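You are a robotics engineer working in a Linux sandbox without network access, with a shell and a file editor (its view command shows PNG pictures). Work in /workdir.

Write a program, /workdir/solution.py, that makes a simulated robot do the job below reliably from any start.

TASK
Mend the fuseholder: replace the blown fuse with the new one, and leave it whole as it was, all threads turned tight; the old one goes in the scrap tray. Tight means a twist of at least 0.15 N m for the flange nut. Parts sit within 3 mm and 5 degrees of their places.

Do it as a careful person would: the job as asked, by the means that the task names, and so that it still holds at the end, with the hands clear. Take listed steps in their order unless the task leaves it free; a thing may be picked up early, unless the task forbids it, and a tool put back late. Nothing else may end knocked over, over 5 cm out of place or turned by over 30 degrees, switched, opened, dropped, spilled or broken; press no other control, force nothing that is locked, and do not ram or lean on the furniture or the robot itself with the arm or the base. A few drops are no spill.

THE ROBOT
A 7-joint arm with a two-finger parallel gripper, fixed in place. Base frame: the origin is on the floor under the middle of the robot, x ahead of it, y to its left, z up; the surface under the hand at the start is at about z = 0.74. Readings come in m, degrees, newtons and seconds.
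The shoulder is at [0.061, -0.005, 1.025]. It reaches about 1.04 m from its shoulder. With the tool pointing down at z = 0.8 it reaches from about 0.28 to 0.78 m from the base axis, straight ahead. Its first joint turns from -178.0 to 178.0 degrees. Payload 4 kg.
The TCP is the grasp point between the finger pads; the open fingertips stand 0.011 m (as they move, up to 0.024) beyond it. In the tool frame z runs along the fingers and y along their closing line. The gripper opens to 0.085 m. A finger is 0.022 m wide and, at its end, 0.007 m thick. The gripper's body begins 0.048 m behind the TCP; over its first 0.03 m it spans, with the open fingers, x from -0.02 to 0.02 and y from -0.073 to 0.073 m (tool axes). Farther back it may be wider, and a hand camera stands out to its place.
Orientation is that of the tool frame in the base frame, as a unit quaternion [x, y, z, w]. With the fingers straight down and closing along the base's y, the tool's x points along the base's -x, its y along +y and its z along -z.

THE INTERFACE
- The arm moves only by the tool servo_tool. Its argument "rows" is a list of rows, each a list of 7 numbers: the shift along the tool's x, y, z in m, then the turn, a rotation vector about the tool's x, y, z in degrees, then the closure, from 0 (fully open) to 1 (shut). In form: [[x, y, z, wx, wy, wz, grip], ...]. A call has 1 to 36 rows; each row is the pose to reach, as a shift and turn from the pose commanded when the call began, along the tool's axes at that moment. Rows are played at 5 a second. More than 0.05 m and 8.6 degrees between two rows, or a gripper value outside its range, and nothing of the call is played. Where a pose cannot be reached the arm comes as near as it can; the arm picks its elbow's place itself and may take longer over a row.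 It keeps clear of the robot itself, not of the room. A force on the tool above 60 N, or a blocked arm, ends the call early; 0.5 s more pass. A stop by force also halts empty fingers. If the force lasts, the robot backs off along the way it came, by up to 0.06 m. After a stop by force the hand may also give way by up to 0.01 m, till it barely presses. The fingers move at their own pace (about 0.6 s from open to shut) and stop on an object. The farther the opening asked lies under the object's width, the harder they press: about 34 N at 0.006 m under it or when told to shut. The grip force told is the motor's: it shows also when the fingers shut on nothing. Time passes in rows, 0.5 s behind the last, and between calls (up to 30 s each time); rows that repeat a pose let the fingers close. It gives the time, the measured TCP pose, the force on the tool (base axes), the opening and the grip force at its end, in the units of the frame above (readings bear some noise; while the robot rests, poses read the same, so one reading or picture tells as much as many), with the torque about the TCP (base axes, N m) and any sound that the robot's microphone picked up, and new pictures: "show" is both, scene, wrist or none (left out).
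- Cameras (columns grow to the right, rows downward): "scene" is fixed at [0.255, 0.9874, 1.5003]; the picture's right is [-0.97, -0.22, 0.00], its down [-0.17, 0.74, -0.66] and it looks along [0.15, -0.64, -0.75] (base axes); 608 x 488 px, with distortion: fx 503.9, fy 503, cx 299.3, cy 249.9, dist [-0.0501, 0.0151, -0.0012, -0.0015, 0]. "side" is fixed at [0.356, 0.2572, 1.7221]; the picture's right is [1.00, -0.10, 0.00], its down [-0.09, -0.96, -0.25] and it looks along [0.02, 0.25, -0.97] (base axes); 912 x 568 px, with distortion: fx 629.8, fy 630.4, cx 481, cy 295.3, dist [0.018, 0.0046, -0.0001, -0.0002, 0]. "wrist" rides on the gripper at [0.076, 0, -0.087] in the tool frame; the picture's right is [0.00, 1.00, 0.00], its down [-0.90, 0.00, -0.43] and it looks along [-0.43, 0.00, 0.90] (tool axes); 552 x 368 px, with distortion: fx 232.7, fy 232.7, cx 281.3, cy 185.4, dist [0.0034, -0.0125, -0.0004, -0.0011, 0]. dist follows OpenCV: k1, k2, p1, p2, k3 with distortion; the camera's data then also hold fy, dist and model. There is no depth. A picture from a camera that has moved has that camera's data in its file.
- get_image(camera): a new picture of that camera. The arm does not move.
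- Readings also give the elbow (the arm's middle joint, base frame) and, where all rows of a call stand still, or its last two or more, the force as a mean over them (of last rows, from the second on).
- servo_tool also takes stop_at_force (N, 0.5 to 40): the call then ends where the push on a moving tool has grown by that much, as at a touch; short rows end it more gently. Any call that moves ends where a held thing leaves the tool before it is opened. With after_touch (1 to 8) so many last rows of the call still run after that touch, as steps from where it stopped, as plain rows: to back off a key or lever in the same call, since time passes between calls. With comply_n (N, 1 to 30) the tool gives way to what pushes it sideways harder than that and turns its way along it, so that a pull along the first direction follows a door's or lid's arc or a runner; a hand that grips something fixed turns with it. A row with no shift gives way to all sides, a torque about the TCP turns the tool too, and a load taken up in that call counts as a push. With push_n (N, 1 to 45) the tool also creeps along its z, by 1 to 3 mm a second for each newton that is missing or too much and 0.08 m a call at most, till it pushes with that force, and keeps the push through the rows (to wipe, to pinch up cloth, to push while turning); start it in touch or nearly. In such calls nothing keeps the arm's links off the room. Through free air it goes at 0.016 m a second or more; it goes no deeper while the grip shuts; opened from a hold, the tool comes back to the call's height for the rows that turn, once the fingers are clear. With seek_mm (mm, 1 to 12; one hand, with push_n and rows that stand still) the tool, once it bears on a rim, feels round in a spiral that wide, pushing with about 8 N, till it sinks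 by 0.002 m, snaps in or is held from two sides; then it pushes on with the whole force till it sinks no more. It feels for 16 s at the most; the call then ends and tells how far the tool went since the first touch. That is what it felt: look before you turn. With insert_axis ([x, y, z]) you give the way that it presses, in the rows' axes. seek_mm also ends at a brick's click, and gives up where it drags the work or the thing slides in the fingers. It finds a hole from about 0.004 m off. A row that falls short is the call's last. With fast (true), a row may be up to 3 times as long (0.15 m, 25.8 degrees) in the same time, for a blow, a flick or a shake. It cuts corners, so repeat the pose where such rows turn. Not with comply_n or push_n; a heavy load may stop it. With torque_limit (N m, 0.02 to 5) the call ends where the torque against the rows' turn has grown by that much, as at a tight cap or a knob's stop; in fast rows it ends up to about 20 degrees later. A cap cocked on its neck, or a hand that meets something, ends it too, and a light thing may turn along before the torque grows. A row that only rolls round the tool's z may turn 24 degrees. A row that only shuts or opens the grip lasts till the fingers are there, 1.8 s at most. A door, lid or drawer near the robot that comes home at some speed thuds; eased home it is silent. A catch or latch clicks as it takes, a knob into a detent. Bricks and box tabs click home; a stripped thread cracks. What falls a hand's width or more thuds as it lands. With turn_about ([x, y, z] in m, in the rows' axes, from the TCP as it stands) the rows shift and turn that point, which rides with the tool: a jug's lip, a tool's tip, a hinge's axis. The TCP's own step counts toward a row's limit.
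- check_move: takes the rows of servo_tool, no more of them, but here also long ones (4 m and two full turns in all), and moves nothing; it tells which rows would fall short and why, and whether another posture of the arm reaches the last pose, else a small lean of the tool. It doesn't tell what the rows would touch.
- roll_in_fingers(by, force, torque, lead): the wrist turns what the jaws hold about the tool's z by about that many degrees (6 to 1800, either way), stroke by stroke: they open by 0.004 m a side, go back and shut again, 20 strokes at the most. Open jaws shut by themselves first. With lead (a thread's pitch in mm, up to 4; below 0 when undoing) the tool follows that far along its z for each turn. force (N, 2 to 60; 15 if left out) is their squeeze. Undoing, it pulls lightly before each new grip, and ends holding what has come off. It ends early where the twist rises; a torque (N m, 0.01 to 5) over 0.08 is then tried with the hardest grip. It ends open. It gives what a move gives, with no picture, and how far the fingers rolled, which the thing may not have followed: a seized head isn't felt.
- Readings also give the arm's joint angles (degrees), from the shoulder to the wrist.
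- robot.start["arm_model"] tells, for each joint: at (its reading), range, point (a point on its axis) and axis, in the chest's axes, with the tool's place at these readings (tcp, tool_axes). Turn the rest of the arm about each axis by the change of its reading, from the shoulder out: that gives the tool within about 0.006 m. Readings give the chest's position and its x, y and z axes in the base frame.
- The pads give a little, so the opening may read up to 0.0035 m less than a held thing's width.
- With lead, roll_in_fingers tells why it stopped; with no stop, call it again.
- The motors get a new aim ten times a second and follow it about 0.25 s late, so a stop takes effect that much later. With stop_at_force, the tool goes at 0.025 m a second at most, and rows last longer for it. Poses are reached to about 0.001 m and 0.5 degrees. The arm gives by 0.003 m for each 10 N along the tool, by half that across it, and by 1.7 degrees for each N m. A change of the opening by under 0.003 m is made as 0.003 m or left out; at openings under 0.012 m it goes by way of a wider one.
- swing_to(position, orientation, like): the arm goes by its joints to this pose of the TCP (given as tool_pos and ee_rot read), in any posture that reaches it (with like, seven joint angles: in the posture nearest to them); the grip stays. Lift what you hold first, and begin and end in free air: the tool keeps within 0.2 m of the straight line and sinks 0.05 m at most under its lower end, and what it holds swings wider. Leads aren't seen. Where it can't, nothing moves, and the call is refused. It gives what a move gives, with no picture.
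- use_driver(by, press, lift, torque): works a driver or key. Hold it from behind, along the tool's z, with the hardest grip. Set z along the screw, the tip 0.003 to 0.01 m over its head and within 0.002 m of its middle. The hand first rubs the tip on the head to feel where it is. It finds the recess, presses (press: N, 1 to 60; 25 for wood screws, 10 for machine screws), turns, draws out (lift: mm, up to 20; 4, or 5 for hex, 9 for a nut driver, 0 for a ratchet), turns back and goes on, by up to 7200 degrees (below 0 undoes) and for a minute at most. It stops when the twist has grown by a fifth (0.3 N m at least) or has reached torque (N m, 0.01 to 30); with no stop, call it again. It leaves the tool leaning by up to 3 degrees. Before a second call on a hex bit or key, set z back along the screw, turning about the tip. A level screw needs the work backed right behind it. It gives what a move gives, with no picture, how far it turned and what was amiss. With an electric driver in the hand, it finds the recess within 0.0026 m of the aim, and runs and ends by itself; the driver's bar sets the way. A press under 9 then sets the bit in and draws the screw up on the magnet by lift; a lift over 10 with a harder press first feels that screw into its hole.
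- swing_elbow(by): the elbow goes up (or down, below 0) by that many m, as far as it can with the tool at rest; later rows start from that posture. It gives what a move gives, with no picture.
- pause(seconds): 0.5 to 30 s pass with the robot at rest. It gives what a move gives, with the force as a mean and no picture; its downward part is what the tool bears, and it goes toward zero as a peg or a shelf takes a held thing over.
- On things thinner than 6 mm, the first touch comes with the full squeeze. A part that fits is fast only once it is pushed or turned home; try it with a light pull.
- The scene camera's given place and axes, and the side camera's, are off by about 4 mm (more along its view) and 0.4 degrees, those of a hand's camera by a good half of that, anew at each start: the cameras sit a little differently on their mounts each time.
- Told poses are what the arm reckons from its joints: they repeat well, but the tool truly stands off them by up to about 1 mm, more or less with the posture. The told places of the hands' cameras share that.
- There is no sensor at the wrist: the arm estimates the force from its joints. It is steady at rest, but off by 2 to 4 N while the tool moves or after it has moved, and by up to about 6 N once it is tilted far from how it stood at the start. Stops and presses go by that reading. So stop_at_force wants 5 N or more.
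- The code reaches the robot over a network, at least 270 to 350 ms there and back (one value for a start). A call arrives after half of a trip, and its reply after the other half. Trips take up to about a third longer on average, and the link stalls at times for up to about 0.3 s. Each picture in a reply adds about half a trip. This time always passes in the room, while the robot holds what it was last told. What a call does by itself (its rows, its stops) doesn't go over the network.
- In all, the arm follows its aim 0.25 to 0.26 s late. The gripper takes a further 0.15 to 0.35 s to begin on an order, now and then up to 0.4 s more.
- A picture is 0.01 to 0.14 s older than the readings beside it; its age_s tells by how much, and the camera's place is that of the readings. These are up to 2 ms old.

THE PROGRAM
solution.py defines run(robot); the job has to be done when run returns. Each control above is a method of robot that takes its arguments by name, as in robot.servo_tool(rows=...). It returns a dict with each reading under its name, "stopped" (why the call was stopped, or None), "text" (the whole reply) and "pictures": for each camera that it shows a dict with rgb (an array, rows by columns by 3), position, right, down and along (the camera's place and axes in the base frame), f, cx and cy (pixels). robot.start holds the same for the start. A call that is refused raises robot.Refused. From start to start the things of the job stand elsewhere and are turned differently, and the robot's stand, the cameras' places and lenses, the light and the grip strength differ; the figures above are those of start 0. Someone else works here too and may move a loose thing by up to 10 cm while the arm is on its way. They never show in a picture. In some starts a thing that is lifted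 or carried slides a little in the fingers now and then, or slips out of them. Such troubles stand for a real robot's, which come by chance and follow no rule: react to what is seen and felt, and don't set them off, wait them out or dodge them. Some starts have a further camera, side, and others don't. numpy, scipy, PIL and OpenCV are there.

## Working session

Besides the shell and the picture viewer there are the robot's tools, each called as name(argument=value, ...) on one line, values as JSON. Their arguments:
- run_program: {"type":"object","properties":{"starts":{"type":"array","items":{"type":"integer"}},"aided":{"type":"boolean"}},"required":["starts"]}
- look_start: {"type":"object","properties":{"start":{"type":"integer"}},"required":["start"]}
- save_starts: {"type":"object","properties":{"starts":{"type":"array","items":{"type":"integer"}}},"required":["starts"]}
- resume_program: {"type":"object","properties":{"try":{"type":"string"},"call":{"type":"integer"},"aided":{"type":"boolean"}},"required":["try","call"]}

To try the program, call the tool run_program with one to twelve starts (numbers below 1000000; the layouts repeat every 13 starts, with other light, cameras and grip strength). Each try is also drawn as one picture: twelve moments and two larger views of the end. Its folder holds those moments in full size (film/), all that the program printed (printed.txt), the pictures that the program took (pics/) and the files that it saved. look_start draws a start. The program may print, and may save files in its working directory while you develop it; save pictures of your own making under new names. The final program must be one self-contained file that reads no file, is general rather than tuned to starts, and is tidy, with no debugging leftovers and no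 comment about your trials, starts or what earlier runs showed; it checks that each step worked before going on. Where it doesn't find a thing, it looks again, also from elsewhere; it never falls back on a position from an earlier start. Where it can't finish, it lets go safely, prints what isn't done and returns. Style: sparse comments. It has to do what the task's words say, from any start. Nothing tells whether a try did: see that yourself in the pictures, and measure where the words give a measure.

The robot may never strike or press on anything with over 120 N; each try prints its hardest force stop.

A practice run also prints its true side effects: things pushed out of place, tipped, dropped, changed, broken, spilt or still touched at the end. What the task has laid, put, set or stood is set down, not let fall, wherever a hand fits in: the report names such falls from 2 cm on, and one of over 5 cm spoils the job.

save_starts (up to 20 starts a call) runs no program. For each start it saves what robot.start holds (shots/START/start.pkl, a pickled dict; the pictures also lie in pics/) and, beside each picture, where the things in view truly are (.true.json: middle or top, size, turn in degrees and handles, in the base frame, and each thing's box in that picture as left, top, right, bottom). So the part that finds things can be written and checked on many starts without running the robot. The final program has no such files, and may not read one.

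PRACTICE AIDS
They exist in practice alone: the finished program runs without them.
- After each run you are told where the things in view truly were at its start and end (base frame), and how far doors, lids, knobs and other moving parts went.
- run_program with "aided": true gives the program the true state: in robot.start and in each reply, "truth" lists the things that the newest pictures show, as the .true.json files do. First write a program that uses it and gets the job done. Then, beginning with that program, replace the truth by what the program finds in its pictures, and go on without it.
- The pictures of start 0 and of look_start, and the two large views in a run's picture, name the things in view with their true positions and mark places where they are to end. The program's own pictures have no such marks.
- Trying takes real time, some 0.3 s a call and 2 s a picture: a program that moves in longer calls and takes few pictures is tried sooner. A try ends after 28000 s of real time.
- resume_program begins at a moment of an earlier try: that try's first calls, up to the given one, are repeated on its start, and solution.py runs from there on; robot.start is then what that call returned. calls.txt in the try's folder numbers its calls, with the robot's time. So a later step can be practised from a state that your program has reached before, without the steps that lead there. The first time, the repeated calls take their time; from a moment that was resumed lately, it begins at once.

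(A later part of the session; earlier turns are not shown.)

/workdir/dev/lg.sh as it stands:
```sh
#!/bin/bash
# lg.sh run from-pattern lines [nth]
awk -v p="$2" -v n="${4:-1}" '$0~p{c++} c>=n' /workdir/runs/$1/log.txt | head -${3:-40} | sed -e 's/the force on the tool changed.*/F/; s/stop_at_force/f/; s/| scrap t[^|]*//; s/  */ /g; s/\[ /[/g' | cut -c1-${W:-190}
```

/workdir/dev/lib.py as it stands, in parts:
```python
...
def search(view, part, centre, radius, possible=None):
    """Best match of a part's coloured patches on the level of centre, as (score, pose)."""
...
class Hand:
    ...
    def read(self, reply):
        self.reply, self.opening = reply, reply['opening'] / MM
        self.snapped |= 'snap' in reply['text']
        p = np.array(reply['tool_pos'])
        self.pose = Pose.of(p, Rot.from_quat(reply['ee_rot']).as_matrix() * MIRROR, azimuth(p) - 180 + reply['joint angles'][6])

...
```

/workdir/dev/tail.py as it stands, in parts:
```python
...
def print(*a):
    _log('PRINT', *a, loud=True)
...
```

run_program(starts=[112,122,127,128,129,130,131,132,133,134,135,136], aided=true)

```text
start 112: the program ran to its end; ended at 894 s after 319 calls; force stops 0; side effects: none; picture: runs/032_start112/film.png
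truly, at the start (base frame, m): new fuse middle [0.371, 0.348, 0.747], turned -23.0 degrees; flange nut middle [0.585, 0.1, 0.784], turned -90.0 degrees; flange nut middle [0.585, 0.039, 0.784], turned -90.0 degrees; amber cover middle [0.585, 0.07, 0.783], turned -90.0 degrees; blown fuse middle [0.585, 0.07, 0.781], turned -90.0 degrees; scrap tray top [0.558, -0.17, 0.744], turned -99.0 degrees; nut driver middle [0.68, -0.155, 0.807], turned -90.0 degrees; scrap tray middle [0.558, -0.17, 0.751], turned -99.0 degrees
truly, at the end (base frame, m): new fuse middle [0.585, 0.07, 0.781], turned -91.0 degrees; flange nut middle [0.585, 0.1, 0.784], turned -48.0 degrees; flange nut middle [0.585, 0.039, 0.784], turned -48.0 degrees; amber cover middle [0.585, 0.07, 0.783], turned -90.0 degrees; blown fuse middle [0.551, -0.167, 0.751], turned -114.0 degrees; scrap tray top [0.558, -0.169, 0.744], turned -99.0 degrees; leaflet middle [0.792, 0.185, 0.873], turned -71.0 degrees; nut driver middle [0.68, -0.155, 0.807], turned -90.0 degrees; scrap tray middle [0.558, -0.169, 0.751], turned -99.0 degrees
0 troubles, 0 seeks; The fuseholder is mended.

start 122: the program ran to its end; ended at 892 s after 324 calls; force stops 0; side effects: none; picture: runs/032_start122/film.png
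truly, at the start (base frame, m): new fuse middle [0.55, 0.341, 0.747], turned 136.0 degrees; flange nut middle [0.585, 0.1, 0.784], turned -90.0 degrees; flange nut middle [0.585, 0.039, 0.784], turned -90.0 degrees; amber cover middle [0.585, 0.07, 0.783], turned -90.0 degrees; blown fuse middle [0.585, 0.07, 0.781], turned -90.0 degrees; scrap tray top [0.458, -0.119, 0.744], turned -65.0 degrees; scrap tray middle [0.458, -0.119, 0.751], turned -65.0 degrees; nut driver middle [0.68, -0.155, 0.807], turned -90.0 degrees
truly, at the end (base frame, m): new fuse middle [0.586, 0.07, 0.781], turned 90.0 degrees; flange nut middle [0.585, 0.1, 0.784], turned -47.0 degrees; flange nut middle [0.585, 0.039, 0.784], turned -49.0 degrees; amber cover middle [0.585, 0.07, 0.783], turned -90.0 degrees; blown fuse middle [0.459, -0.121, 0.751], turned -65.0 degrees; scrap tray top [0.458, -0.119, 0.744], turned -65.0 degrees; nut driver middle [0.68, -0.155, 0.807], turned -90.0 degrees; scrap tray middle [0.458, -0.119, 0.751], turned -65.0 degrees; leaflet middle [0.937, -0.015, 0.873], turned -101.0 degrees
0 troubles, 0 seeks; The fuseholder is mended.

start 127: the program ran to its end; ended at 961 s after 323 calls; force stops 0; side effects: none; picture: runs/032_start127/film.png
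truly, at the start (base frame, m): new fuse middle [0.286, 0.652, 0.747], turned -158.0 degrees; flange nut middle [0.484, 0.555, 0.784], turned -45.0 degrees; flange nut middle [0.527, 0.512, 0.784], turned -45.0 degrees; amber cover middle [0.506, 0.534, 0.783], turned -45.0 degrees; blown fuse middle [0.506, 0.534, 0.781], turned -45.0 degrees; scrap tray top [0.664, 0.33, 0.744], turned -33.0 degrees; scrap tray middle [0.664, 0.33, 0.751], turned -33.0 degrees; nut driver middle [0.732, 0.442, 0.807], turned -45.0 degrees
truly, at the end (base frame, m): new fuse middle [0.506, 0.534, 0.781], turned 135.0 degrees; flange nut middle [0.484, 0.555, 0.784], turned -1.0 degrees; flange nut middle [0.527, 0.512, 0.784], turned -1.0 degrees; amber cover middle [0.506, 0.534, 0.783], turned -45.0 degrees; blown fuse middle [0.662, 0.332, 0.751], turned -33.0 degrees; scrap tray top [0.664, 0.33, 0.744], turned -33.0 degrees; nut driver middle [0.732, 0.442, 0.807], turned -45.0 degrees; scrap tray middle [0.664, 0.33, 0.751], turned -33.0 degrees; leaflet middle [0.706, 0.754, 0.873], turned -62.0 degrees
0 troubles, 0 seeks; The fuseholder is mended.

start 128: the program ran to its end; ended at 942 s after 328 calls; force stops 0; side effects: none; picture: runs/032_start128/film.png
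truly, at the start (base frame, m): new fuse middle [0.393, 0.008, 0.747], turned 77.0 degrees; flange nut middle [0.585, 0.0, 0.784], turned -90.0 degrees; flange nut middle [0.585, -0.061, 0.784], turned -90.0 degrees; amber cover middle [0.585, -0.03, 0.783], turned -90.0 degrees; blown fuse middle [0.585, -0.03, 0.781], turned -90.0 degrees; scrap tray top [0.489, -0.25, 0.744], turned -84.0 degrees; scrap tray middle [0.489, -0.25, 0.751], turned -84.0 degrees; nut driver middle [0.68, -0.255, 0.807], turned -90.0 degrees
truly, at the end (base frame, m): new fuse middle [0.585, -0.03, 0.781], turned 90.0 degrees; flange nut middle [0.585, 0.001, 0.784], turned -45.0 degrees; flange nut middle [0.585, -0.061, 0.784], turned -45.0 degrees; amber cover middle [0.585, -0.03, 0.783], turned -90.0 degrees; blown fuse middle [0.489, -0.25, 0.751], turned -84.0 degrees; scrap tray top [0.489, -0.25, 0.744], turned -84.0 degrees; leaflet middle [0.794, 0.098, 0.873], turned -70.0 degrees; nut driver middle [0.68, -0.255, 0.807], turned -90.0 degrees; scrap tray middle [0.489, -0.25, 0.751], turned -84.0 degrees
0 troubles, 1 seeks; The fuseholder is mended.

start 129: the program ran to its end; ended at 949 s after 320 calls; force stops 0; side effects: none; picture: runs/032_start129/film.png
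truly, at the start (base frame, m): new fuse middle [0.46, 0.289, 0.747], turned -93.0 degrees; flange nut middle [0.59, 0.449, 0.784], turned -45.0 degrees; flange nut middle [0.633, 0.406, 0.784], turned -45.0 degrees; amber cover middle [0.612, 0.428, 0.783], turned -45.0 degrees; blown fuse middle [0.612, 0.428, 0.781], turned -45.0 degrees; scrap tray top [0.688, 0.163, 0.744], turned -37.0 degrees
truly, at the end (base frame, m): new fuse middle [0.611, 0.427, 0.781], turned -45.0 degrees; flange nut middle [0.59, 0.449, 0.784], turned -3.0 degrees; flange nut middle [0.633, 0.406, 0.784], turned -4.0 degrees; amber cover middle [0.612, 0.428, 0.783], turned -45.0 degrees; blown fuse middle [0.687, 0.164, 0.751], turned -37.0 degrees; scrap tray top [0.689, 0.163, 0.744], turned -37.0 degrees; nut driver middle [0.838, 0.336, 0.807], turned -45.0 degrees; leaflet middle [0.739, 0.674, 0.873], turned -49.0 degrees; scrap tray middle [0.689, 0.163, 0.751], turned -37.0 degrees
0 troubles, 0 seeks; The fuseholder is mended.

start 130: the program ran to its end; ended at 902 s after 320 calls; force stops 0; side effects: none; picture: runs/032_start130/film.png
truly, at the start (base frame, m): new fuse middle [0.316, 0.624, 0.747], turned -154.0 degrees; flange nut middle [0.413, 0.485, 0.784], turned -45.0 degrees; flange nut middle [0.457, 0.441, 0.784], turned -45.0 degrees; amber cover middle [0.435, 0.463, 0.783], turned -45.0 degrees; blown fuse middle [0.435, 0.463, 0.781], turned -45.0 degrees; scrap tray top [0.588, 0.244, 0.744], turned -36.0 degrees
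truly, at the end (base frame, m): new fuse middle [0.435, 0.463, 0.781], turned 135.0 degrees; flange nut middle [0.413, 0.485, 0.784], turned -5.0 degrees; flange nut middle [0.457, 0.441, 0.784], turned -5.0 degrees; amber cover middle [0.435, 0.463, 0.783], turned -45.0 degrees; blown fuse middle [0.587, 0.245, 0.751], turned -36.0 degrees; scrap tray top [0.588, 0.244, 0.744], turned -36.0 degrees; nut driver middle [0.661, 0.371, 0.807], turned -45.0 degrees; scrap tray middle [0.588, 0.244, 0.751], turned -36.0 degrees; leaflet middle [0.684, 0.691, 0.873], turned -60.0 degrees
0 troubles, 0 seeks; The fuseholder is mended.

start 131: the program ran to its end; ended at 932 s after 321 calls; force stops 0; side effects: none; picture: runs/032_start131/film.png
truly, at the start (base frame, m): new fuse middle [0.329, 0.654, 0.747], turned -35.0 degrees; flange nut middle [0.519, 0.449, 0.784], turned -45.0 degrees; flange nut middle [0.563, 0.406, 0.784], turned -45.0 degrees; amber cover middle [0.541, 0.428, 0.783], turned -45.0 degrees; blown fuse middle [0.541, 0.428, 0.781], turned -45.0 degrees; scrap tray top [0.67, 0.22, 0.744], turned -29.0 degrees
truly, at the end (base frame, m): new fuse middle [0.541, 0.427, 0.781], turned -45.0 degrees; flange nut middle [0.519, 0.449, 0.784], turned -4.0 degrees; flange nut middle [0.563, 0.406, 0.784], turned -5.0 degrees; amber cover middle [0.541, 0.428, 0.783], turned -45.0 degrees; blown fuse middle [0.671, 0.22, 0.751], turned -14.0 degrees; scrap tray top [0.67, 0.22, 0.744], turned -29.0 degrees; nut driver middle [0.767, 0.336, 0.807], turned -45.0 degrees; leaflet middle [0.681, 0.666, 0.873], turned -53.0 degrees; scrap tray middle [0.67, 0.22, 0.751], turned -29.0 degrees
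0 troubles, 0 seeks; The fuseholder is mended.

start 132: the program ran to its end; ended at 1003 s after 346 calls; force stops 0; side effects: none; picture: runs/032_start132/film.png
truly, at the start (base frame, m): new fuse middle [0.315, 0.581, 0.747], turned -103.0 degrees; flange nut middle [0.555, 0.485, 0.784], turned -45.0 degrees; flange nut middle [0.598, 0.441, 0.784], turned -45.0 degrees; amber cover middle [0.576, 0.463, 0.783], turned -45.0 degrees; blown fuse middle [0.576, 0.463, 0.781], turned -45.0 degrees; scrap tray top [0.685, 0.251, 0.744], turned -35.0 degrees
truly, at the end (base frame, m): new fuse middle [0.576, 0.463, 0.781], turned -45.0 degrees; flange nut middle [0.555, 0.485, 0.784], turned -5.0 degrees; flange nut middle [0.598, 0.441, 0.784], turned 54.0 degrees; amber cover middle [0.576, 0.463, 0.783], turned -45.0 degrees; blown fuse middle [0.683, 0.252, 0.751], turned -36.0 degrees; scrap tray top [0.685, 0.251, 0.744], turned -35.0 degrees; nut driver middle [0.803, 0.371, 0.807], turned -45.0 degrees; scrap tray middle [0.685, 0.251, 0.751], turned -35.0 degrees; leaflet middle [0.795, 0.643, 0.873], turned -33.0 degrees
2 troubles, 0 seeks; The fuseholder is mended.

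start 133: the program ran to its end; ended at 961 s after 330 calls; force stops 0; side effects: none; picture: runs/032_start133/film.png
truly, at the start (base frame, m): new fuse middle [0.295, 0.297, 0.747], turned 86.0 degrees; flange nut middle [0.519, 0.379, 0.784], turned -45.0 degrees; flange nut middle [0.563, 0.335, 0.784], turned -45.0 degrees; amber cover middle [0.541, 0.357, 0.783], turned -45.0 degrees; blown fuse middle [0.541, 0.357, 0.781], turned -45.0 degrees; scrap tray top [0.685, 0.186, 0.744], turned -43.0 degrees; scrap tray middle [0.685, 0.186, 0.751], turned -43.0 degrees; nut driver middle [0.767, 0.265, 0.807], turned -45.0 degrees
truly, at the end (base frame, m): new fuse middle [0.541, 0.357, 0.781], turned 134.0 degrees; flange nut middle [0.519, 0.379, 0.784], turned -5.0 degrees; flange nut middle [0.563, 0.335, 0.784], turned -7.0 degrees; amber cover middle [0.541, 0.357, 0.783], turned -45.0 degrees; blown fuse middle [0.681, 0.18, 0.751], turned -28.0 degrees; scrap tray top [0.686, 0.186, 0.744], turned -43.0 degrees; nut driver middle [0.767, 0.265, 0.807], turned -45.0 degrees; scrap tray middle [0.686, 0.186, 0.751], turned -43.0 degrees; leaflet middle [0.815, 0.518, 0.873], turned -52.0 degrees
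0 troubles, 1 seeks; The fuseholder is mended.

start 134: the program ran to its end; ended at 963 s after 322 calls; force stops 0; side effects: none; picture: runs/032_start134/film.png
truly, at the start (base frame, m): new fuse middle [0.29, 0.69, 0.747], turned -165.0 degrees; flange nut middle [0.519, 0.52, 0.784], turned -45.0 degrees; flange nut middle [0.563, 0.477, 0.784], turned -45.0 degrees; amber cover middle [0.541, 0.498, 0.783], turned -45.0 degrees; blown fuse middle [0.541, 0.498, 0.781], turned -45.0 degrees; scrap tray top [0.592, 0.3, 0.744], turned -11.0 degrees; scrap tray middle [0.592, 0.3, 0.751], turned -11.0 degrees; nut driver middle [0.767, 0.406, 0.807], turned -45.0 degrees
truly, at the end (base frame, m): new fuse middle [0.541, 0.499, 0.781], turned 135.0 degrees; flange nut middle [0.519, 0.52, 0.784], turned -6.0 degrees; flange nut middle [0.563, 0.477, 0.784], turned -7.0 degrees; amber cover middle [0.541, 0.498, 0.783], turned -45.0 degrees; blown fuse middle [0.592, 0.3, 0.751], turned -11.0 degrees; scrap tray top [0.592, 0.3, 0.744], turned -11.0 degrees; nut driver middle [0.767, 0.406, 0.807], turned -45.0 degrees; scrap tray middle [0.592, 0.3, 0.751], turned -11.0 degrees; leaflet middle [0.8, 0.651, 0.873], turned -38.0 degrees
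0 troubles, 0 seeks; The fuseholder is mended.

start 135: the program ran to its end; ended at 920 s after 318 calls; force stops 0; side effects: none; picture: runs/032_start135/film.png
truly, at the start (base frame, m): new fuse middle [0.55, 0.341, 0.747], turned 136.0 degrees; flange nut middle [0.585, 0.1, 0.784], turned -90.0 degrees; flange nut middle [0.585, 0.039, 0.784], turned -90.0 degrees; amber cover middle [0.585, 0.07, 0.783], turned -90.0 degrees; blown fuse middle [0.585, 0.07, 0.781], turned -90.0 degrees; scrap tray top [0.458, -0.119, 0.744], turned -65.0 degrees
truly, at the end (base frame, m): new fuse middle [0.584, 0.07, 0.781], turned 90.0 degrees; flange nut middle [0.585, 0.1, 0.784], turned -53.0 degrees; flange nut middle [0.585, 0.04, 0.784], turned -53.0 degrees; amber cover middle [0.585, 0.07, 0.783], turned -90.0 degrees; blown fuse middle [0.458, -0.116, 0.751], turned -65.0 degrees; scrap tray top [0.458, -0.119, 0.744], turned -65.0 degrees; nut driver middle [0.68, -0.155, 0.807], turned -90.0 degrees; scrap tray middle [0.458, -0.119, 0.751], turned -65.0 degrees; leaflet middle [0.937, -0.015, 0.873], turned -101.0 degrees
0 troubles, 0 seeks; The fuseholder is mended.

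start 136: the program ran to its end; ended at 901 s after 317 calls; force stops 0; side effects: none; picture: runs/032_start136/film.png
truly, at the start (base frame, m): new fuse middle [0.375, -0.208, 0.747], turned -63.0 degrees; flange nut middle [0.585, -0.1, 0.784], turned -90.0 degrees; flange nut middle [0.585, -0.161, 0.784], turned -90.0 degrees; amber cover middle [0.585, -0.13, 0.783], turned -90.0 degrees; blown fuse middle [0.585, -0.13, 0.781], turned -90.0 degrees; scrap tray top [0.453, -0.367, 0.744], turned -105.0 degrees; scrap tray middle [0.453, -0.367, 0.751], turned -105.0 degrees; nut driver middle [0.68, -0.355, 0.807], turned -90.0 degrees
truly, at the end (base frame, m): new fuse middle [0.584, -0.13, 0.781], turned -90.0 degrees; flange nut middle [0.585, -0.099, 0.784], turned -45.0 degrees; flange nut middle [0.585, -0.161, 0.784], turned -47.0 degrees; amber cover middle [0.585, -0.13, 0.783], turned -90.0 degrees; blown fuse middle [0.454, -0.366, 0.751], turned -105.0 degrees; scrap tray top [0.453, -0.367, 0.744], turned -105.0 degrees; leaflet middle [0.755, -0.067, 0.873], turned -88.0 degrees; nut driver middle [0.68, -0.355, 0.807], turned -90.0 degrees; scrap tray middle [0.453, -0.367, 0.751], turned -105.0 degrees
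0 troubles, 0 seeks; The fuseholder is mended.
```

```bash
cd /workdir; for s in 128 132 133; do echo == $s; cut -c1-170 runs/032_start$s/loud.txt; done; cat dev/tight.py; python dev/tight.py '032*'
```

```text
== 128
 448.0 > seek NEW_FUSE
 473.8 < seek NEW_FUSE [  47.8 -161.3  -15.   160.7    0.     0. ]
 942.1 PRINT The fuseholder is mended.
 942.1 END holder [584.6 -30.7 754.9 -90.    0.    0. ] mount [ 0.9 -0.1 -2.3  0.1 -0.3  0. ] cpu 14
== 132
 711.7 !  insert Dropped the right nut slipped out
 711.7 PRINT Trouble: the right nut slipped out
 725.8 > drag RIGHT_NUT RIGHT_NUT
 911.6 !  wedges Trouble the right nut is not between the fingers
 911.6 PRINT Trouble: the right nut is not between the fingers
1003.2 PRINT The fuseholder is mended.
1003.2 END holder [576.6 462.9 755.2 -45.1   0.    0. ] mount [-1.6 -0.5  0.4  0.   0.1  0.2] cpu 12
== 133
 456.8 > seek NEW_FUSE
 482.0 < seek NEW_FUSE [-122.6 -165.7  -15.   129.2    0.     0. ]
 961.0 PRINT The fuseholder is mended.
 961.0 END holder [540.8 357.1 754.1 -45.1   0.    0. ] mount [ 1.4  0.4 -2.9  0.1 -0.1 -0. ] cpu 15
import sys,glob,re
for f in sorted(glob.glob('/workdir/runs/%s/log.txt'%sys.argv[1])):
    L=open(f).read().split('\n'); out=[]
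    for i,l in enumerate(L):
        if '< wedges True' in l:
            j=i
            while '> wedges' not in L[j]: j-=1
            n=0;k=j
            while '> tighten' not in L[k]: n+='> wedges' in L[k]; k-=1
            rows=[re.search(r'at \[\s*\S+\s+\S+\s+\S+\s+(\S+).*Mz (\S+) op (\S+) gf (\S+)',x).groups() for x in L[j+1:i] if '#' in x]
            out.append('n%d gf %s '%(n,rows[-1][3])+' '.join('%.0f:%s'%(30-float(r[0]),r[2]) for r in rows))
    last=[l for l in L if 'LOOK' in l][-1]
    print(f.split('/')[-2],re.findall(r'flange[^y]*y(-?\d+)',last)); [print('     ',o) for o in out]
032_start112 ['42', '42']
      n6 gf 39.0 0:9.9 15:10.3 20:10.3 25:10.8
      n6 gf 38.2 0:9.9 15:10.3 20:10.3 25:10.8
032_start122 ['43', '41']
      n6 gf 39.6 -0:9.9 15:10.6 19:10.6 24:10.9
      n6 gf 39.1 -0:9.9 15:10.6 20:10.6 24:10.6 30:10.9
032_start127 ['44', '44']
      n6 gf 35.0 -0:10.1 14:10.5 19:10.5 25:10.9
      n6 gf 34.6 0:10.1 15:10.5 20:10.5 25:10.9
032_start128 ['45', '45']
      n6 gf 30.7 0:10.1 14:10.5 20:10.5 25:10.9
      n6 gf 30.6 -0:10.1 14:10.5 19:10.5 24:10.9
032_start129 ['42', '41']
      n6 gf 36.0 0:9.9 14:10.4 19:10.4 24:10.4 29:10.9
      n6 gf 35.9 0:9.9 15:10.4 20:10.4 25:10.4 30:10.9
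032_start130 ['40', '40']
      n6 gf 38.7 0:9.9 14:10.3 20:10.3 25:10.3 30:10.8
      n6 gf 38.6 -0:9.9 14:10.3 19:10.3 24:10.3 29:10.8
032_start131 ['41', '40']
      n6 gf 37.6 0:9.9 15:10.3 20:10.3 24:10.3 30:10.8
      n6 gf 38.0 -0:9.9 15:9.9 30:10.8
032_start132 ['40', '-81']
      n6 gf 41.0 -0:10.1 15:10.4 30:10.8 34:11.2
      n3 gf 40.8 0:10.1 15:10.1 30:10.8 35:11.2
032_start133 ['40', '38']
      n6 gf 42.5 0:9.9 15:10.2 20:10.2 25:10.2 30:10.9
      n6 gf 43.2 0:9.9 14:9.9 29:10.9
032_start134 ['39', '38']
      n6 gf 43.0 0:10.1 15:10.3 30:10.8 34:11.3
      n6 gf 42.7 0:10.1 15:10.1 30:10.8 35:10.8 39:11.3
032_start135 ['37', '37']
      n6 gf 43.6 0:9.9 15:9.9 30:10.9
      n6 gf 43.4 0:9.9 15:9.9 29:10.5 35:10.9
032_start136 ['45', '43']
      n6 gf 31.8 0:10.1 15:10.4 30:11.2
      n6 gf 31.7 -0:10.1 14:10.4 29:10.8 34:11.2
```

```bash
cd /workdir && W=210 dev/lg.sh 032_start132 "> start_nut RIGHT" 75 | cut -c1-210 | grep -v "^ *[0-9.]* [<>] \(spot\|hemmed\)"
```

```text
 694.1 > start_nut RIGHT_NUT
 694.1 > insert RIGHT_NUT 2.5
 694.1 > fetch RIGHT_NUT
 695.5 #226 1 [] at [-30.9 0.3 69.5 0. -0. -0.1] err [0.2 0.1 -0.1] F [-0.7 -0.3 -0.4] Mz -0.18 op 22.0 gf 0.0 el 1.19 J 50/67/23/98 
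 695.5 > locate RIGHT_NUT 74.0
 699.1 #227 13 [] at [122.9 -200.1 59.9 0. 0.1 -0. ] err [-1.6 1.4 0.9] F [-0.3 2.7 -0.9] Mz -0.09 op 22.0 gf 0.0 el 1.33 J 40/44/22/124 
 700.2 #228 1 ['show'] at [124.3 -200.5 60. 0. -0. -0.1] err [-0.9 0.1 1. ] F [0.1 1.6 -1.6] Mz -0.09 op 22.0 gf 0.0 el 1.33 J 40/44/22/124 
 700.2 LOOK 14 new fus [-0.5 -0.4 18.8] y0 t0 | flange [-30.9 0.3 22.8] y40 t0 | flange [120. -199.6 -15.2] y30 t0 | amber c [-0.3 -140.4 -15.2] y0 t0 | blown f [224.4 -73.6 -11.2] y9 t0 
 700.2 fit 1 from [119.2 -199.2 -15. 45.1 0. 0. ] to [119.4 -199.2 -15. 45.1 0. -0. ] share 0.78
 700.2 fit 1 from [119.2 -200. -15. 45.1 0. 0. ] to [119.3 -199.2 -15. 45.1 -0. -0. ] share 0.63
 700.2 < locate RIGHT_NUT [119.4 -199.2 -15. 0. 0. 0. ]
 700.2 > grasp RIGHT_NUT
 702.0 #229 1 [] at [124.6 -199.6 58.7 0. -0. -0.1] err [-0.1 -0.5 -0.3] F [-0.9 2.6 -0.3] Mz -0.04 op 22.0 gf 0.1 el 1.33 J 40/44/22/124 
 704.9 #230 10 ['f'] at [124.1 -199.5 13.6 0. -0. -0.1] err [-0.4 -0.1 -0.4] F [-0.4 1.1 1.5] Mz 0.09 op 22.0 gf 0.1 el 1.30 J 39/48/20/125 
 706.6 #231 1 [] at [124.1 -199.4 14.1 0. -0. -0.1] err [-0.3 0. 0.1] F [-0.5 1.1 1.8] Mz 0.09 op 10.1 gf 41.1 el 1.30 J 39/48/20/125 
 706.6 < grasp None
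 708.2 #232 4 [] at [124.2 -198.9 29.3 0. -0. -0.1] err [0.1 0.3 0.3] F [-1.1 0.3 0.4] Mz -0.05 op 10.1 gf 40.7 el 1.31 J 39/46/20/124 
 708.2 > check_hold
 708.2 < check_hold None
 708.2 < fetch None
 711.7 #233 19 [] at [57.1 -45.8 55. 22.5 0.1 -0.1] err [-18.6 -49.6 -17.5] F [-0.7 3. 0.5] Mz -0.07 op 0.0 gf 32.7 el 1.23 J 43/60/16/129 stopped in row 14: the held thing left the tool 
 711.7 ! insert Dropped the right nut slipped out
 711.7 PRINT Trouble: the right nut slipped out
 711.7 > recover the right nut slipped out
 713.6 #234 1 [] at [57.3 -45.8 54.7 22.3 0.2 -0.2] err [0.1 -0.1 -0.3] F [-2.8 1.5 0.6] Mz -0.13 op 6.1 gf 0.0 el 1.23 J 43/60/16/129 
 715.2 #235 4 [] at [57.2 -46.2 85.2 22.2 0.2 -0. ] err [-0.2 -0.3 0.2] F [-0.7 1. -0.3] Mz -0.1 op 6.1 gf 0.1 el 1.25 J 43/58/16/128 
 716.4 < recover None
 716.4 > start_nut RIGHT_NUT
 716.4 > insert RIGHT_NUT 2.5
 716.4 > fetch RIGHT_NUT
 717.8 #237 1 [] at [57. -46.2 84.9 22.3 0.2 -0. ] err [-0.4 -0.2 -0.1] F [-0.6 1.1 -0.2] Mz -0.1 op 22.0 gf 0.1 el 1.25 J 43/58/16/128 
 717.8 > locate RIGHT_NUT 74.0
 720.9 #238 11 [] at [56.3 -50.6 74.1 -37.5 0. -0.2] err [-0.1 0.4 0.1] F [0.7 0.6 0.6] Mz -0.03 op 22.0 gf 0.0 el 1.24 J 47/59/28/74 
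 721.9 #239 1 ['show'] at [56.4 -51.1 73.9 -37.4 0. -0.2] err [-0.4 -0. -0.1] F [0.5 0.4 0.5] Mz 0.02 op 22.0 gf 0.0 el 1.24 J 47/59/28/74 
 721.9 LOOK 15 new fus [-0.5 -0.4 18.8] y0 t0 | flange [-30.9 0.3 22.8] y40 t0 | flange [61.1 -70.3 -15.2] y50 t0 | amber c [-0.3 -140.4 -15.2] y0 t0 | blown f [224.4 -73.6 -11.2] y9 t0 
 721.9 fit 1 from [60.8 -70.2 -15. 45.1 0. 0. ] to [61. -70.3 -15. 45.1 0. -0. ] share 0.73
 721.9 fit 1 from [60.3 -69.8 -15. 45.1 0. 0. ] to [60.9 -70.3 -15. 45.1 0. 0. ] share 0.65
 724.8 #240 4 [] at [66. -73.3 59. -38. 0.1 0.1] err [0.8 -0.7 0. ] F [0. 2.1 1.3] Mz 0.02 op 22.0 gf 0.1 el 1.25 J 48/57/29/77 
 725.8 #241 1 ['show'] at [65.8 -73.4 59. -38. 0.1 0.1] err [0.6 -0.6 0. ] F [0. 2. 1.] Mz 0.02 op 22.0 gf 0.2 el 1.25 J 48/57/28/77 
 725.8 LOOK 16 new fus [-0.5 -0.4 18.8] y0 t0 | flange [-30.9 0.3 22.8] y40 t0 | flange [61.1 -70.3 -15.2] y50 t0 | amber c [-0.3 -140.4 -15.2] y0 t0 | blown f [224.4 -73.6 -11.2] y9 t0 
 725.8 fit 1 from [61. -70.3 -15. 45.1 0. 0. ] to [61.2 -70.1 -15. 45.1 -0. -0. ] share 0.78
 725.8 < locate RIGHT_NUT [61.2 -70.1 -15. -37.5 0. 0. ]
 725.8 > drag RIGHT_NUT RIGHT_NUT
 728.7 #242 1 [] at [65.8 -73.4 59. -38. 0.1 0.1] err [0. 0. 0.] F [-0.2 2. 1. ] Mz 0.02 op 0.0 gf 32.9 el 1.25 J 48/57/28/77 
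 731.3 #243 9 [] at [63.2 -73.2 27.8 0.2 -0.1 0. ] err [0.2 0.3 0.1] F [-1.6 1.1 0.2] Mz 0.01 op 0.0 gf 33.5 el 1.24 J 44/58/19/110 
 733.9 #244 10 ['f'] at [62.7 -73. 19.2 0. -0.3 -0. ] err [0. 0.8 9.5] F [0.2 2.1 0.9] Mz 0.01 op 0.0 gf 32.4 el 1.24 J 44/59/19/110 stopped in row 9: F; the commanded pose now lies on the row's line, as far al
 735.5 #245 5 ['f'] at [62.7 -72.8 19.2 0. -0.3 -0. ] err [0.2 0.9 9.5] F [-0.2 1.6 0.2] Mz 0.01 op 0.0 gf 33.2 el 1.24 J 44/59/19/110 stopped in row 4: F; the commanded pose now lies on the row's line, as far 
 738.0 #246 8 [] at [74.9 -94. 18.9 0.2 0.1 0.3] err [0. 0.5 2.2] F [-0.2 3.4 5.6] Mz -0.11 op 0.0 gf 32.7 el 1.26 J 43/56/18/112 
 739.5 #247 3 [] at [75.9 -94.9 36.4 0.2 0. 0.1] err [0.1 -0.9 -0.3] F [-0.2 0.9 -1. ] Mz -0.13 op 0.0 gf 32.8 el 1.26 J 43/55/18/112 
 739.5 < drag None
 741.1 #248 1 [] at [75.8 -94.9 36.2 0.2 0. 0.1] err [0. -0.8 -0.5] F [-0.4 1.1 -0.8] Mz -0.14 op 22.0 gf 0.1 el 1.26 J 43/55/18/112 
 741.1 > locate RIGHT_NUT 74.0
 743.7 #249 9 [] at [75.3 -90.7 58.8 -37.5 0.4 -0.1] err [-0. -0.3 -0.2] F [-0.6 1.1 0.6] Mz -0.2 op 22.0 gf 0.1 el 1.27 J 46/55/26/78 
 744.8 #250 1 ['show'] at [75.3 -91. 58.6 -37.5 0.4 -0.1] err [-0.2 -0.5 -0.4] F [-1.1 1.2 0.5] Mz -0.22 op 22.0 gf 0.0 el 1.27 J 46/55/26/78 
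 744.8 LOOK 17 new fus [-0.5 -0.4 18.8] y0 t0 | flange [-30.9 0.3 22.8] y40 t0 | flange [71. -87.2 -15.2] y50 t0 | amber c [-0.3 -140.4 -15.2] y0 t0 | blown f [224.4 -73.6 -11.2] y9 t0 
 744.8 fit 1 from [72. -86.6 -15. 45.1 0. 0. ] to [71.5 -86.7 -15. 45.1 -0. -0. ] share 0.74
 744.8 fit 1 from [70.8 -86.1 -15. 45.1 0. 0. ] to [71.3 -86.6 -15. 45.1 0. 0. ] share 0.67
 744.8 < locate RIGHT_NUT [71.5 -86.7 -15. -37.5 0. 0. ]
 744.8 > grasp RIGHT_NUT
 747.1 #251 1 [] at [75.3 -90. 59.3 -37.5 -0.2 0.1] err [-0.3 -0.1 0.3] F [-1.5 1.1 -1.7] Mz -0.17 op 22.0 gf 0.1 el 1.26 J 47/55/27/78 
 750.0 #252 10 ['f'] at [75.1 -89.6 13.8 -37.5 -0.1 0.1] err [-0.2 0.3 -0.2] F [0.4 0.9 2.1] Mz -0.13 op 22.0 gf 0.0 el 1.24 J 46/58/26/79 
```

```bash
cd /workdir && W=190 dev/lg.sh 032_start132 "> tighten RIGHT" 200 | awk '$1>880 && $1<965' | cut -c1-175
```

```text
 888.1 #275 30 [] at [35.8 1.5 54.4 30.3 -0.1 0.4] err [-0.4 -1. 0.2] F [-0.7 2.1 2.2] Mz -0.04 op 15.8 gf 0.0 el 1.18 J 42/68/11/130 
 888.1 > wedges RIGHT_NUT
 889.6 #276 1 [] at [35.1 2.6 54.1 30.1 -0.2 0.4] err [-0.1 0.3 -0.1] F [1.6 3.3 1.6] Mz -0.05 op 10.1 gf 40.9 el 1.18 J 42/68/11/130 
 890.6 #277 1 [] at [35.5 1.3 54.1 14.9 -0.2 0.4] err [-0.2 0.3 -0.1] F [0.1 4.5 0.8] Mz -0.11 op 10.1 gf 41.1 el 1.18 J 44/68/20/118 
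 891.6 #278 1 [] at [35.8 -0.2 54.2 0. 0. 0.4] err [-0.2 -0. -0. ] F [0.9 3. 0.4] Mz -0.16 op 10.1 gf 40.8 el 1.18 J 47/68/31/106 
 892.9 #279 1 [] at [35.4 -1.4 54.1 -14.9 -0. 0.4] err [-0.4 0.2 -0.1] F [-0.7 3.3 0. ] Mz -0.06 op 10.1 gf 40.6 el 1.17 J 49/69/40/94 
 894.0 #280 1 [] at [35. -2.7 53.8 -29.6 0.4 0.3] err [-0.4 0.1 -0.4] F [0.2 3.7 0.2] Mz -0.11 op 10.1 gf 40.8 el 1.16 J 52/71/50/82 
 896.2 #281 4 [] at [35.3 2.4 54.8 30.1 -0.2 0.3] err [-0.1 -0. 0.6] F [0.5 1.9 0.7] Mz -0.21 op 15.8 gf 0.1 el 1.18 J 42/68/12/130 
 896.2 < wedges False
 896.2 > wedges RIGHT_NUT
 897.6 #282 1 [] at [35.3 2.7 53.9 30.3 -0.3 0.4] err [0.1 0.2 -0.3] F [1. 4.1 0.1] Mz -0.16 op 10.1 gf 41.0 el 1.18 J 42/68/12/130 
 898.7 #283 1 [] at [36. 1.3 53.8 15.2 0. 0.6] err [0.2 -0.1 -0.4] F [0.9 2.2 0.5] Mz -0.14 op 10.1 gf 40.5 el 1.18 J 45/68/22/119 
 899.7 #284 1 [] at [36.1 -0.2 53.7 0.2 -0. 0.5] err [-0. -0.2 -0.5] F [1.4 3.2 2.2] Mz -0.04 op 10.1 gf 41.0 el 1.18 J 47/68/32/107 
 901.5 #285 1 [] at [36.1 -1.5 53.7 -14.7 0.2 0.4] err [0. -0.3 -0.5] F [0. 1.6 -1.6] Mz -0.04 op 10.1 gf 40.8 el 1.17 J 50/70/42/95 
 903.3 #286 1 [] at [35.5 -2.9 53.8 -29.6 0.3 0.2] err [-0.2 -0.4 -0.4] F [-2.2 -0.5 1. ] Mz 0.02 op 10.1 gf 40.5 el 1.16 J 52/71/52/83 
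 905.6 #287 4 [] at [36.2 2.6 57.3 30. -0.4 0.2] err [0.7 -0.5 3.1] F [-1.2 0.5 1.5] Mz -0.1 op 15.8 gf 0.0 el 1.18 J 42/68/14/130 
 905.6 < wedges False
 905.6 > wedges RIGHT_NUT
 907.2 #288 1 [] at [35.6 2.8 56.8 30. -0.5 0.3] err [0.4 0.1 2.6] F [-1.2 -0.4 3.4] Mz -0.11 op 9.7 gf 41.1 el 1.18 J 43/68/14/130 
 908.4 #289 1 [] at [36.1 1.5 56.8 15.2 -0.1 0.4] err [0.4 -0. 2.6] F [-0.2 1.9 0.4] Mz -0.15 op 9.7 gf 40.7 el 1.18 J 45/68/24/119 
 909.4 #290 1 [] at [36.4 -0. 56.7 0.3 0.2 0.4] err [0.3 -0.3 2.5] F [0.2 -0.1 1.9] Mz -0.14 op 9.7 gf 40.8 el 1.18 J 48/69/34/108 
 910.5 #291 1 [] at [36. -1.6 57. -14.8 -0.2 0.1] err [-0.1 -0.3 2.8] F [-1.8 0.9 3.5] Mz -0.09 op 9.4 gf 40.5 el 1.17 J 50/70/44/95 
 911.6 #292 1 [] at [35.6 -3. 57.3 -29.6 0.1 0.1] err [-0.2 -0.5 3.1] F [-3.1 0. 4.2] Mz 0.07 op 6.5 gf 39.1 el 1.16 J 52/71/52/82 
 911.6 ! wedges Trouble the right nut is not between the fingers
 911.6 PRINT Trouble: the right nut is not between the fingers
 911.6 > recover the right nut is not between the fingers
 914.2 #293 1 [] at [36.5 -2.1 55.8 -29.6 0. 0.3] err [1.1 -0.6 1.6] F [-1.1 0.5 -0.7] Mz -0.05 op 13.0 gf 0.0 el 1.16 J 52/71/52/82 
 916.0 #294 4 [] at [35.7 -2.9 84.7 -29.6 0. 0.3] err [0. -0.5 0.5] F [1.1 1. 0.9] Mz -0.05 op 13.0 gf 0.2 el 1.17 J 51/69/52/81 
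 917.9 < recover None
 917.9 > tighten RIGHT_NUT
 919.5 #296 1 [] at [35.6 -2.7 84.9 -29.7 -0. 0.3] err [0. -0.3 0.7] F [0.2 -0.7 0.3] Mz 0.07 op 15.8 gf 0.2 el 1.19 J 46/66/27/75 
 922.5 #297 11 [] at [35.5 1.7 72.1 30. -0.1 0.4] err [-0.4 -0.6 0.3] F [-1. 2.7 -0.1] Mz -0.09 op 15.8 gf 0.0 el 1.19 J 43/67/16/131 
 924.3 #298 5 ['f'] at [35.5 2. 53.9 29.9 -0.1 0.4] err [-0.2 -0.4 0.1] F [-1. 1.8 -0.2] Mz -0.05 op 15.8 gf 0.1 el 1.18 J 44/68/18/132 
 924.3 > wedges RIGHT_NUT
 925.8 #299 1 [] at [35.2 2.4 53.9 30.4 -0.1 0.4] err [-0.1 0.1 0.1] F [1.2 3.2 0.5] Mz -0.02 op 10.1 gf 41.2 el 1.18 J 44/68/18/132 
 926.8 #300 1 [] at [35.3 1.5 53.9 15.3 -0.1 0.3] err [-0.2 0.5 0.1] F [0. 2.9 0.8] Mz -0.14 op 10.1 gf 40.7 el 1.18 J 46/68/28/120 
 927.9 #301 1 [] at [35.6 -0.1 53.7 0. 0.2 0.4] err [-0.3 0.2 -0.1] F [-1.8 3.9 0.6] Mz -0.02 op 10.1 gf 41.0 el 1.17 J 49/69/38/108 
 929.1 #302 1 [] at [35.6 -1.5 53.6 -14.8 0.1 0.4] err [-0.3 -0. -0.2] F [-0.8 3.2 -0.2] Mz -0.07 op 10.1 gf 40.6 el 1.16 J 51/71/49/96 
 930.2 #303 1 [] at [34.9 -2.8 53.5 -29.6 0.3 0.4] err [-0.5 0.1 -0.3] F [0.5 5.8 0.2] Mz -0.06 op 10.1 gf 40.8 el 1.16 J 52/71/52/83 
 932.5 #304 4 [] at [35.5 2.9 54.6 30.5 -0.3 0.3] err [0.4 0.2 0.8] F [-1.4 0.8 0.5] Mz 0.0 op 15.8 gf 0.1 el 1.18 J 42/68/14/131 
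 932.5 < wedges False
 932.5 > wedges RIGHT_NUT
 933.9 #305 1 [] at [35. 2.8 54.6 30.4 -0.3 0.3] err [-0. 0.5 0.8] F [-1.2 3.7 1.7] Mz -0.04 op 10.1 gf 40.6 el 1.18 J 42/68/14/131 
 935.0 #306 1 [] at [35.8 1.2 54.5 15.2 0. 0.5] err [-0. -0. 0.7] F [0. 4.8 1. ] Mz -0.25 op 10.1 gf 40.9 el 1.18 J 45/68/24/119 
 936.0 #307 1 [] at [35.7 -0.2 54.3 0. -0.2 0.4] err [-0.3 0.1 0.5] F [-0.1 3.4 2.9] Mz -0.06 op 10.1 gf 40.7 el 1.18 J 48/69/34/107 
 937.0 #308 1 [] at [35.6 -1.4 54.6 -14.8 0.2 0.4] err [-0.3 0.1 0.8] F [-1. 1.5 0.9] Mz -0.08 op 10.1 gf 40.7 el 1.17 J 50/70/44/95 
 938.2 #309 1 [] at [35.1 -3. 54.4 -29.7 0.3 0.4] err [-0.5 -0.2 0.6] F [0.3 2.3 -0.4] Mz -0.08 op 10.1 gf 40.3 el 1.16 J 52/71/52/83 
 940.2 #310 4 [] at [35.5 3. 55.2 30. -0.4 0.3] err [0.5 0.3 1.4] F [-0.8 2.4 0.8] Mz -0.07 op 15.8 gf 0.0 el 1.18 J 42/68/13/130 
 940.2 < wedges False
 940.2 > wedges RIGHT_NUT
 941.7 #311 1 [] at [35.4 2.9 53.8 30. -0.4 0.3] err [0.4 0.3 0. ] F [-0.5 1.9 0.5] Mz -0.03 op 10.1 gf 40.5 el 1.18 J 42/68/13/130 
 942.7 #312 1 [] at [36. 1.4 53.8 15.3 -0.1 0.4] err [0.2 -0. 0. ] F [1.5 4.7 0.5] Mz 0.13 op 10.1 gf 40.7 el 1.18 J 45/68/24/119 
 943.7 #313 1 [] at [36.4 -0.2 53.6 0.5 0. 0.4] err [0.2 -0.4 -0.2] F [1.5 2. 1.8] Mz 0.22 op 10.8 gf 40.9 el 1.18 J 48/69/34/108 
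 944.8 #314 1 [] at [36. -0.6 53.7 -4.6 -0. 0.5] err [-0.1 -0.1 -0.1] F [2.5 4.1 -0.4] Mz 0.13 op 11.2 gf 40.8 el 1.18 J 48/68/34/103 
 944.8 < wedges True
 946.5 #315 1 [] at [36. -0.7 53.7 -4.7 -0. 0.5] err [-0.1 -0.2 -0.1] F [1.3 2.5 -0.8] Mz -0.04 op 15.5 gf 0.0 el 1.18 J 48/68/34/103 
 947.9 #316 3 [] at [36.3 -0.7 78.8 -4.7 0. 0.6] err [0.1 -0.4 0. ] F [-0.9 0.8 0. ] Mz -0.11 op 15.5 gf 0.1 el 1.19 J 48/67/34/102 
 947.9 > probe 31.0 34.0
 949.4 #317 1 [] at [36.1 -0.6 78.7 -4.7 -0. 0.5] err [-0. -0.2 -0.1] F [-0.7 0.8 0.1] Mz -0.11 op 0.0 gf 33.2 el 1.19 J 48/67/34/102 
 950.4 #318 1 [] at [30.7 -1.2 66.3 0.2 0. 0.1] err [-1. -0.6 0.1] F [0.7 2.5 0.8] Mz 0.07 op 0.0 gf 32.7 el 1.18 J 48/68/33/106 
 953.0 #319 10 ['f'] at [31. -0.2 57.6 0.2 0.1 0.1] err [-0.1 -0.1 9.4] F [-0.1 0.8 1.2] Mz -0.03 op 0.0 gf 32.8 el 1.18 J 48/68/33/106 stopped in row 9: F; the commanded pose
 954.7 #320 5 ['f'] at [31.2 0. 57.6 0.2 0. 0.1] err [0.2 -0.1 9.4] F [-1. 0.4 0.7] Mz -0.03 op 0.0 gf 32.7 el 1.18 J 47/68/33/106 stopped in row 4: F; the commanded pose now 
 955.9 #321 2 [] at [31. -0.4 69.4 0.2 0.1 0.2] err [-0.5 -0.1 -0.2] F [0.2 1.1 -1. ] Mz -0.04 op 0.0 gf 33.4 el 1.18 J 47/68/32/106 
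 955.9 < probe 0.7886
 955.9 < tighten None
 955.9 > put_cover_on
 955.9 > insert COVER 5.5
 955.9 > fetch COVER
 957.6 #322 1 [] at [30.9 -0.3 69.6 0.2 0.1 0.2] err [-0.5 0. 0. ] F [0.2 1.2 -1. ] Mz -0.05 op 55.1 gf 0.0 el 1.18 J 47/68/32/106 
 957.6 > locate COVER 77.0
 960.0 #323 8 [] at [-0.2 -140.6 62.1 0.2 -0.2 0.2] err [-0.7 -0.1 0.1] F [0.8 3.5 1.3] Mz -0.03 op 55.1 gf 0.0 el 1.30 J 59/49/33/116 
 961.1 #324 1 ['show'] at [0.1 -140.2 61. 0.2 -0.2 0.2] err [-0.2 0. -1. ] F [0.1 3.8 1.9] Mz 0.02 op 55.1 gf 0.0 el 1.30 J 59/49/33/116 
 961.1 LOOK 18 new fus [-0.5 -0.4 18.8] y0 t0 | flange [-30.9 0.3 22.8] y40 t0 | flange [30.6 -0.3 22.8] y-81 t0 | amber c [-0.3 -140.4 -15.2] y0 t0 | blown f [224.4 -73.6 -11
 961.1 > spot COVER [0.2 -140.1 -15. ] 0.03 0.35
 961.1 fit 1 from [-0.8 -141.2 -15. 180.1 0. 0. ] to [-0.2 -140.4 -14.9 179.6 -0. 0. ] share 0.98
 961.1 < spot COVER [-0.2 -140.4 -15. 179.6 0. 0. ]
 961.1 < locate COVER [-0.2 -140.4 -15. 179.6 0. 0. ]
 961.1 > hemmed_in COVER COVER
 961.1 < hemmed_in False
 961.1 > grasp COVER
 962.5 #325 1 [] at [-0.2 -140.1 62.3 -0.4 -0.2 0.2] err [0.2 0.2 0.3] F [0.3 2.5 0.8] Mz 0.02 op 55.1 gf 0.1 el 1.30 J 59/49/33/115 
```

```bash
cd /workdir && cat > dev/zerr.py <<'E'
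import sys,glob,re,numpy as np
for f in sorted(glob.glob('/workdir/runs/%s/log.txt'%sys.argv[1])):
    L=open(f).read().split('\n'); ret=[];cl=[];st=[];J=[]
    for i,l in enumerate(L):
        m=re.search(r'#\d+ (\d+) \[\] at .*err \[\s*(\S+)\s+(\S+)\s+(\S+?)\s*\].*op (\S+) .*el (\S+) J (\S+)',l)
        if not m: continue
        e=np.array(m.groups()[1:4],float)
        if '< wedges False' in L[i+1]: ret.append(e); J.append(m.group(7))
        if '> wedges' in L[i-1]: cl.append(e)
        if m.group(1)=='30': st.append(e)
    if not ret: continue
    g=lambda a:'z %.1f..%.1f xy %.1f'%(np.array(a)[:,2].min(),np.array(a)[:,2].max(),np.linalg.norm(np.array(a)[:,:2],axis=1).max())
    print(f.split('/')[-2],'ret',g(ret),'| closed',g(cl),'| strokes',g(st),J[0],J[-1])
E
python dev/zerr.py '032*'; python dev/zerr.py '027*'
```

```text
032_start112 ret z -0.2..1.4 xy 1.6 | closed z -0.2..0.9 xy 1.1 | strokes z -0.9..1.0 xy 1.9 -6/49/-31/86 -14/48/-31/94
032_start122 ret z 0.2..1.1 xy 1.3 | closed z -0.4..0.7 xy 0.7 | strokes z -1.0..1.0 xy 1.6 -6/49/-31/87 -14/49/-31/94
032_start127 ret z -0.8..0.5 xy 1.3 | closed z -1.0..0.6 xy 1.2 | strokes z -1.1..0.9 xy 1.2 52/68/-3/112 51/67/14/122
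032_start128 ret z -0.1..0.9 xy 1.7 | closed z -0.0..0.9 xy 1.3 | strokes z -1.3..0.7 xy 1.5 -21/50/-37/93 -24/48/-30/106
032_start129 ret z -0.4..1.0 xy 1.0 | closed z -0.3..0.4 xy 1.1 | strokes z -1.3..1.0 xy 1.3 40/67/-2/124 38/70/12/133
032_start130 ret z 0.3..1.2 xy 1.0 | closed z 0.1..0.9 xy 0.9 | strokes z -1.2..0.7 xy 1.6 42/55/-26/95 58/52/20/130
032_start131 ret z -0.8..0.9 xy 1.3 | closed z -0.6..0.2 xy 0.7 | strokes z -0.7..0.9 xy 1.4 37/59/-19/110 48/60/24/138
032_start132 ret z -0.8..3.1 xy 0.9 | closed z -0.6..2.6 xy 0.5 | strokes z -0.7..1.0 xy 1.1 44/66/-4/119 42/68/13/130
032_start133 ret z -0.0..0.9 xy 0.9 | closed z -0.7..0.6 xy 1.2 | strokes z -0.3..1.0 xy 1.2 27/54/-27/108 43/54/19/143
032_start134 ret z -0.5..0.9 xy 0.9 | closed z -0.2..0.6 xy 1.0 | strokes z -0.7..0.7 xy 1.6 45/67/-14/112 46/67/13/126
032_start135 ret z -0.7..0.7 xy 1.8 | closed z -1.4..0.4 xy 1.4 | strokes z -1.3..0.9 xy 2.0 -6/49/-31/86 -14/48/-31/94
032_start136 ret z -0.4..0.6 xy 1.5 | closed z -0.2..0.5 xy 1.2 | strokes z -0.5..1.6 xy 1.6 -29/49/-34/106 -29/49/-21/123
```

```bash
cd /workdir && cat dev/exp4.py; grep -l "slipped out" runs/0{20,21,22,26,27,31,32}*/log.txt 2>/dev/null | while read f; do echo $f; grep "left the tool" $f | cut -c1-220; done
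```

```text
_rng = None
_p2 = Hand.play
_budget = {}
def _inject(self, steps, pivot=None, **kw):
    global _rng
    if _rng is None: _rng = np.random.default_rng(int(self.robot.start['pictures']['wrist']['rgb'].sum()))
    h = self.held
    if h and not kw and pivot is None and len(steps) >= 5 and h in (COVER, OLD_FUSE, NEW_FUSE, LEFT_NUT, RIGHT_NUT) and h.name not in _budget and sum(_budget.values()) < 4 and _rng.random() < ODDS.get(h.name, .2):
        _budget[h.name] = 1
        j = _rng.integers(1, len(steps) - 1)
        self.held = None
        _p2(self, steps[:j] + [(p, h.width + 10) for p, _ in (steps[j:] + steps[-1:] * 2)[:3]])
        _log('INJECT', h.name, _rel(self.thing()), loud=True)
        _p2(self, [(self.aim, 0)] * 3, show='both')
        _log('  TRUTH', _truth(self.reply))
        raise Dropped(f'the {h.name} slipped out')
    return _p2(self, steps, pivot, **kw)
ODDS = {'cover': .12, 'blown fuse': .3, 'new fuse': .3, 'left nut': .3, 'right nut': .3}
Hand.play = _inject
runs/022_start101/log.txt
 907.6    #317 7 [] at [  0.3 -57.1  79.2  -0.3  -0.2  -0.2] err [-40.5 -40.3   4.5] F [ 0.2  1.8 -1.3] Mz -0.09 op 32.4 gf 0.0 el 1.24 stopped in row 4: the held thing left the tool 
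runs/022_start105/log.txt
 508.6    #186 8 [] at [-91.  -20.8  77.8  13.8   2.9   1.8] err [ 9.2 12.4 32.1] F [-2.2 -0.2  2. ] Mz 0.03 op 0.0 gf 28.0 el 1.24 stopped in row 4: the held thing left the tool stops so far: 1
runs/031_start108/log.txt
 622.8    #223 11 [] at [ -17.9 -219.8   19.2   -0.4   70.2   -1. ] err [-0.1  0.3 -0.3] F [-1.8  0.2 -3.2] Mz 0.13 op 0.0 gf 22.9 el 1.10 J -6/81/-41/131 stopped in row 11: the held thing left the tool 
runs/031_start122/log.txt
 220.8    #74 16 [] at [-152.4 -128.2   25.8    3.    -0.2   -0. ] err [ 11.8 -12.6  -2.2] F [-0.3 -0.3  1.1] Mz -0.04 op 0.0 gf 31.7 el 1.32 J 8/46/-33/32 stopped in row 14: the held thing left the tool 
runs/032_start132/log.txt
 711.7    #233 19 [] at [ 57.1 -45.8  55.   22.5   0.1  -0.1] err [-18.6 -49.6 -17.5] F [-0.7  3.   0.5] Mz -0.07 op 0.0 gf 32.7 el 1.23 J 43/60/16/129 stopped in row 14: the held thing left the tool 
```

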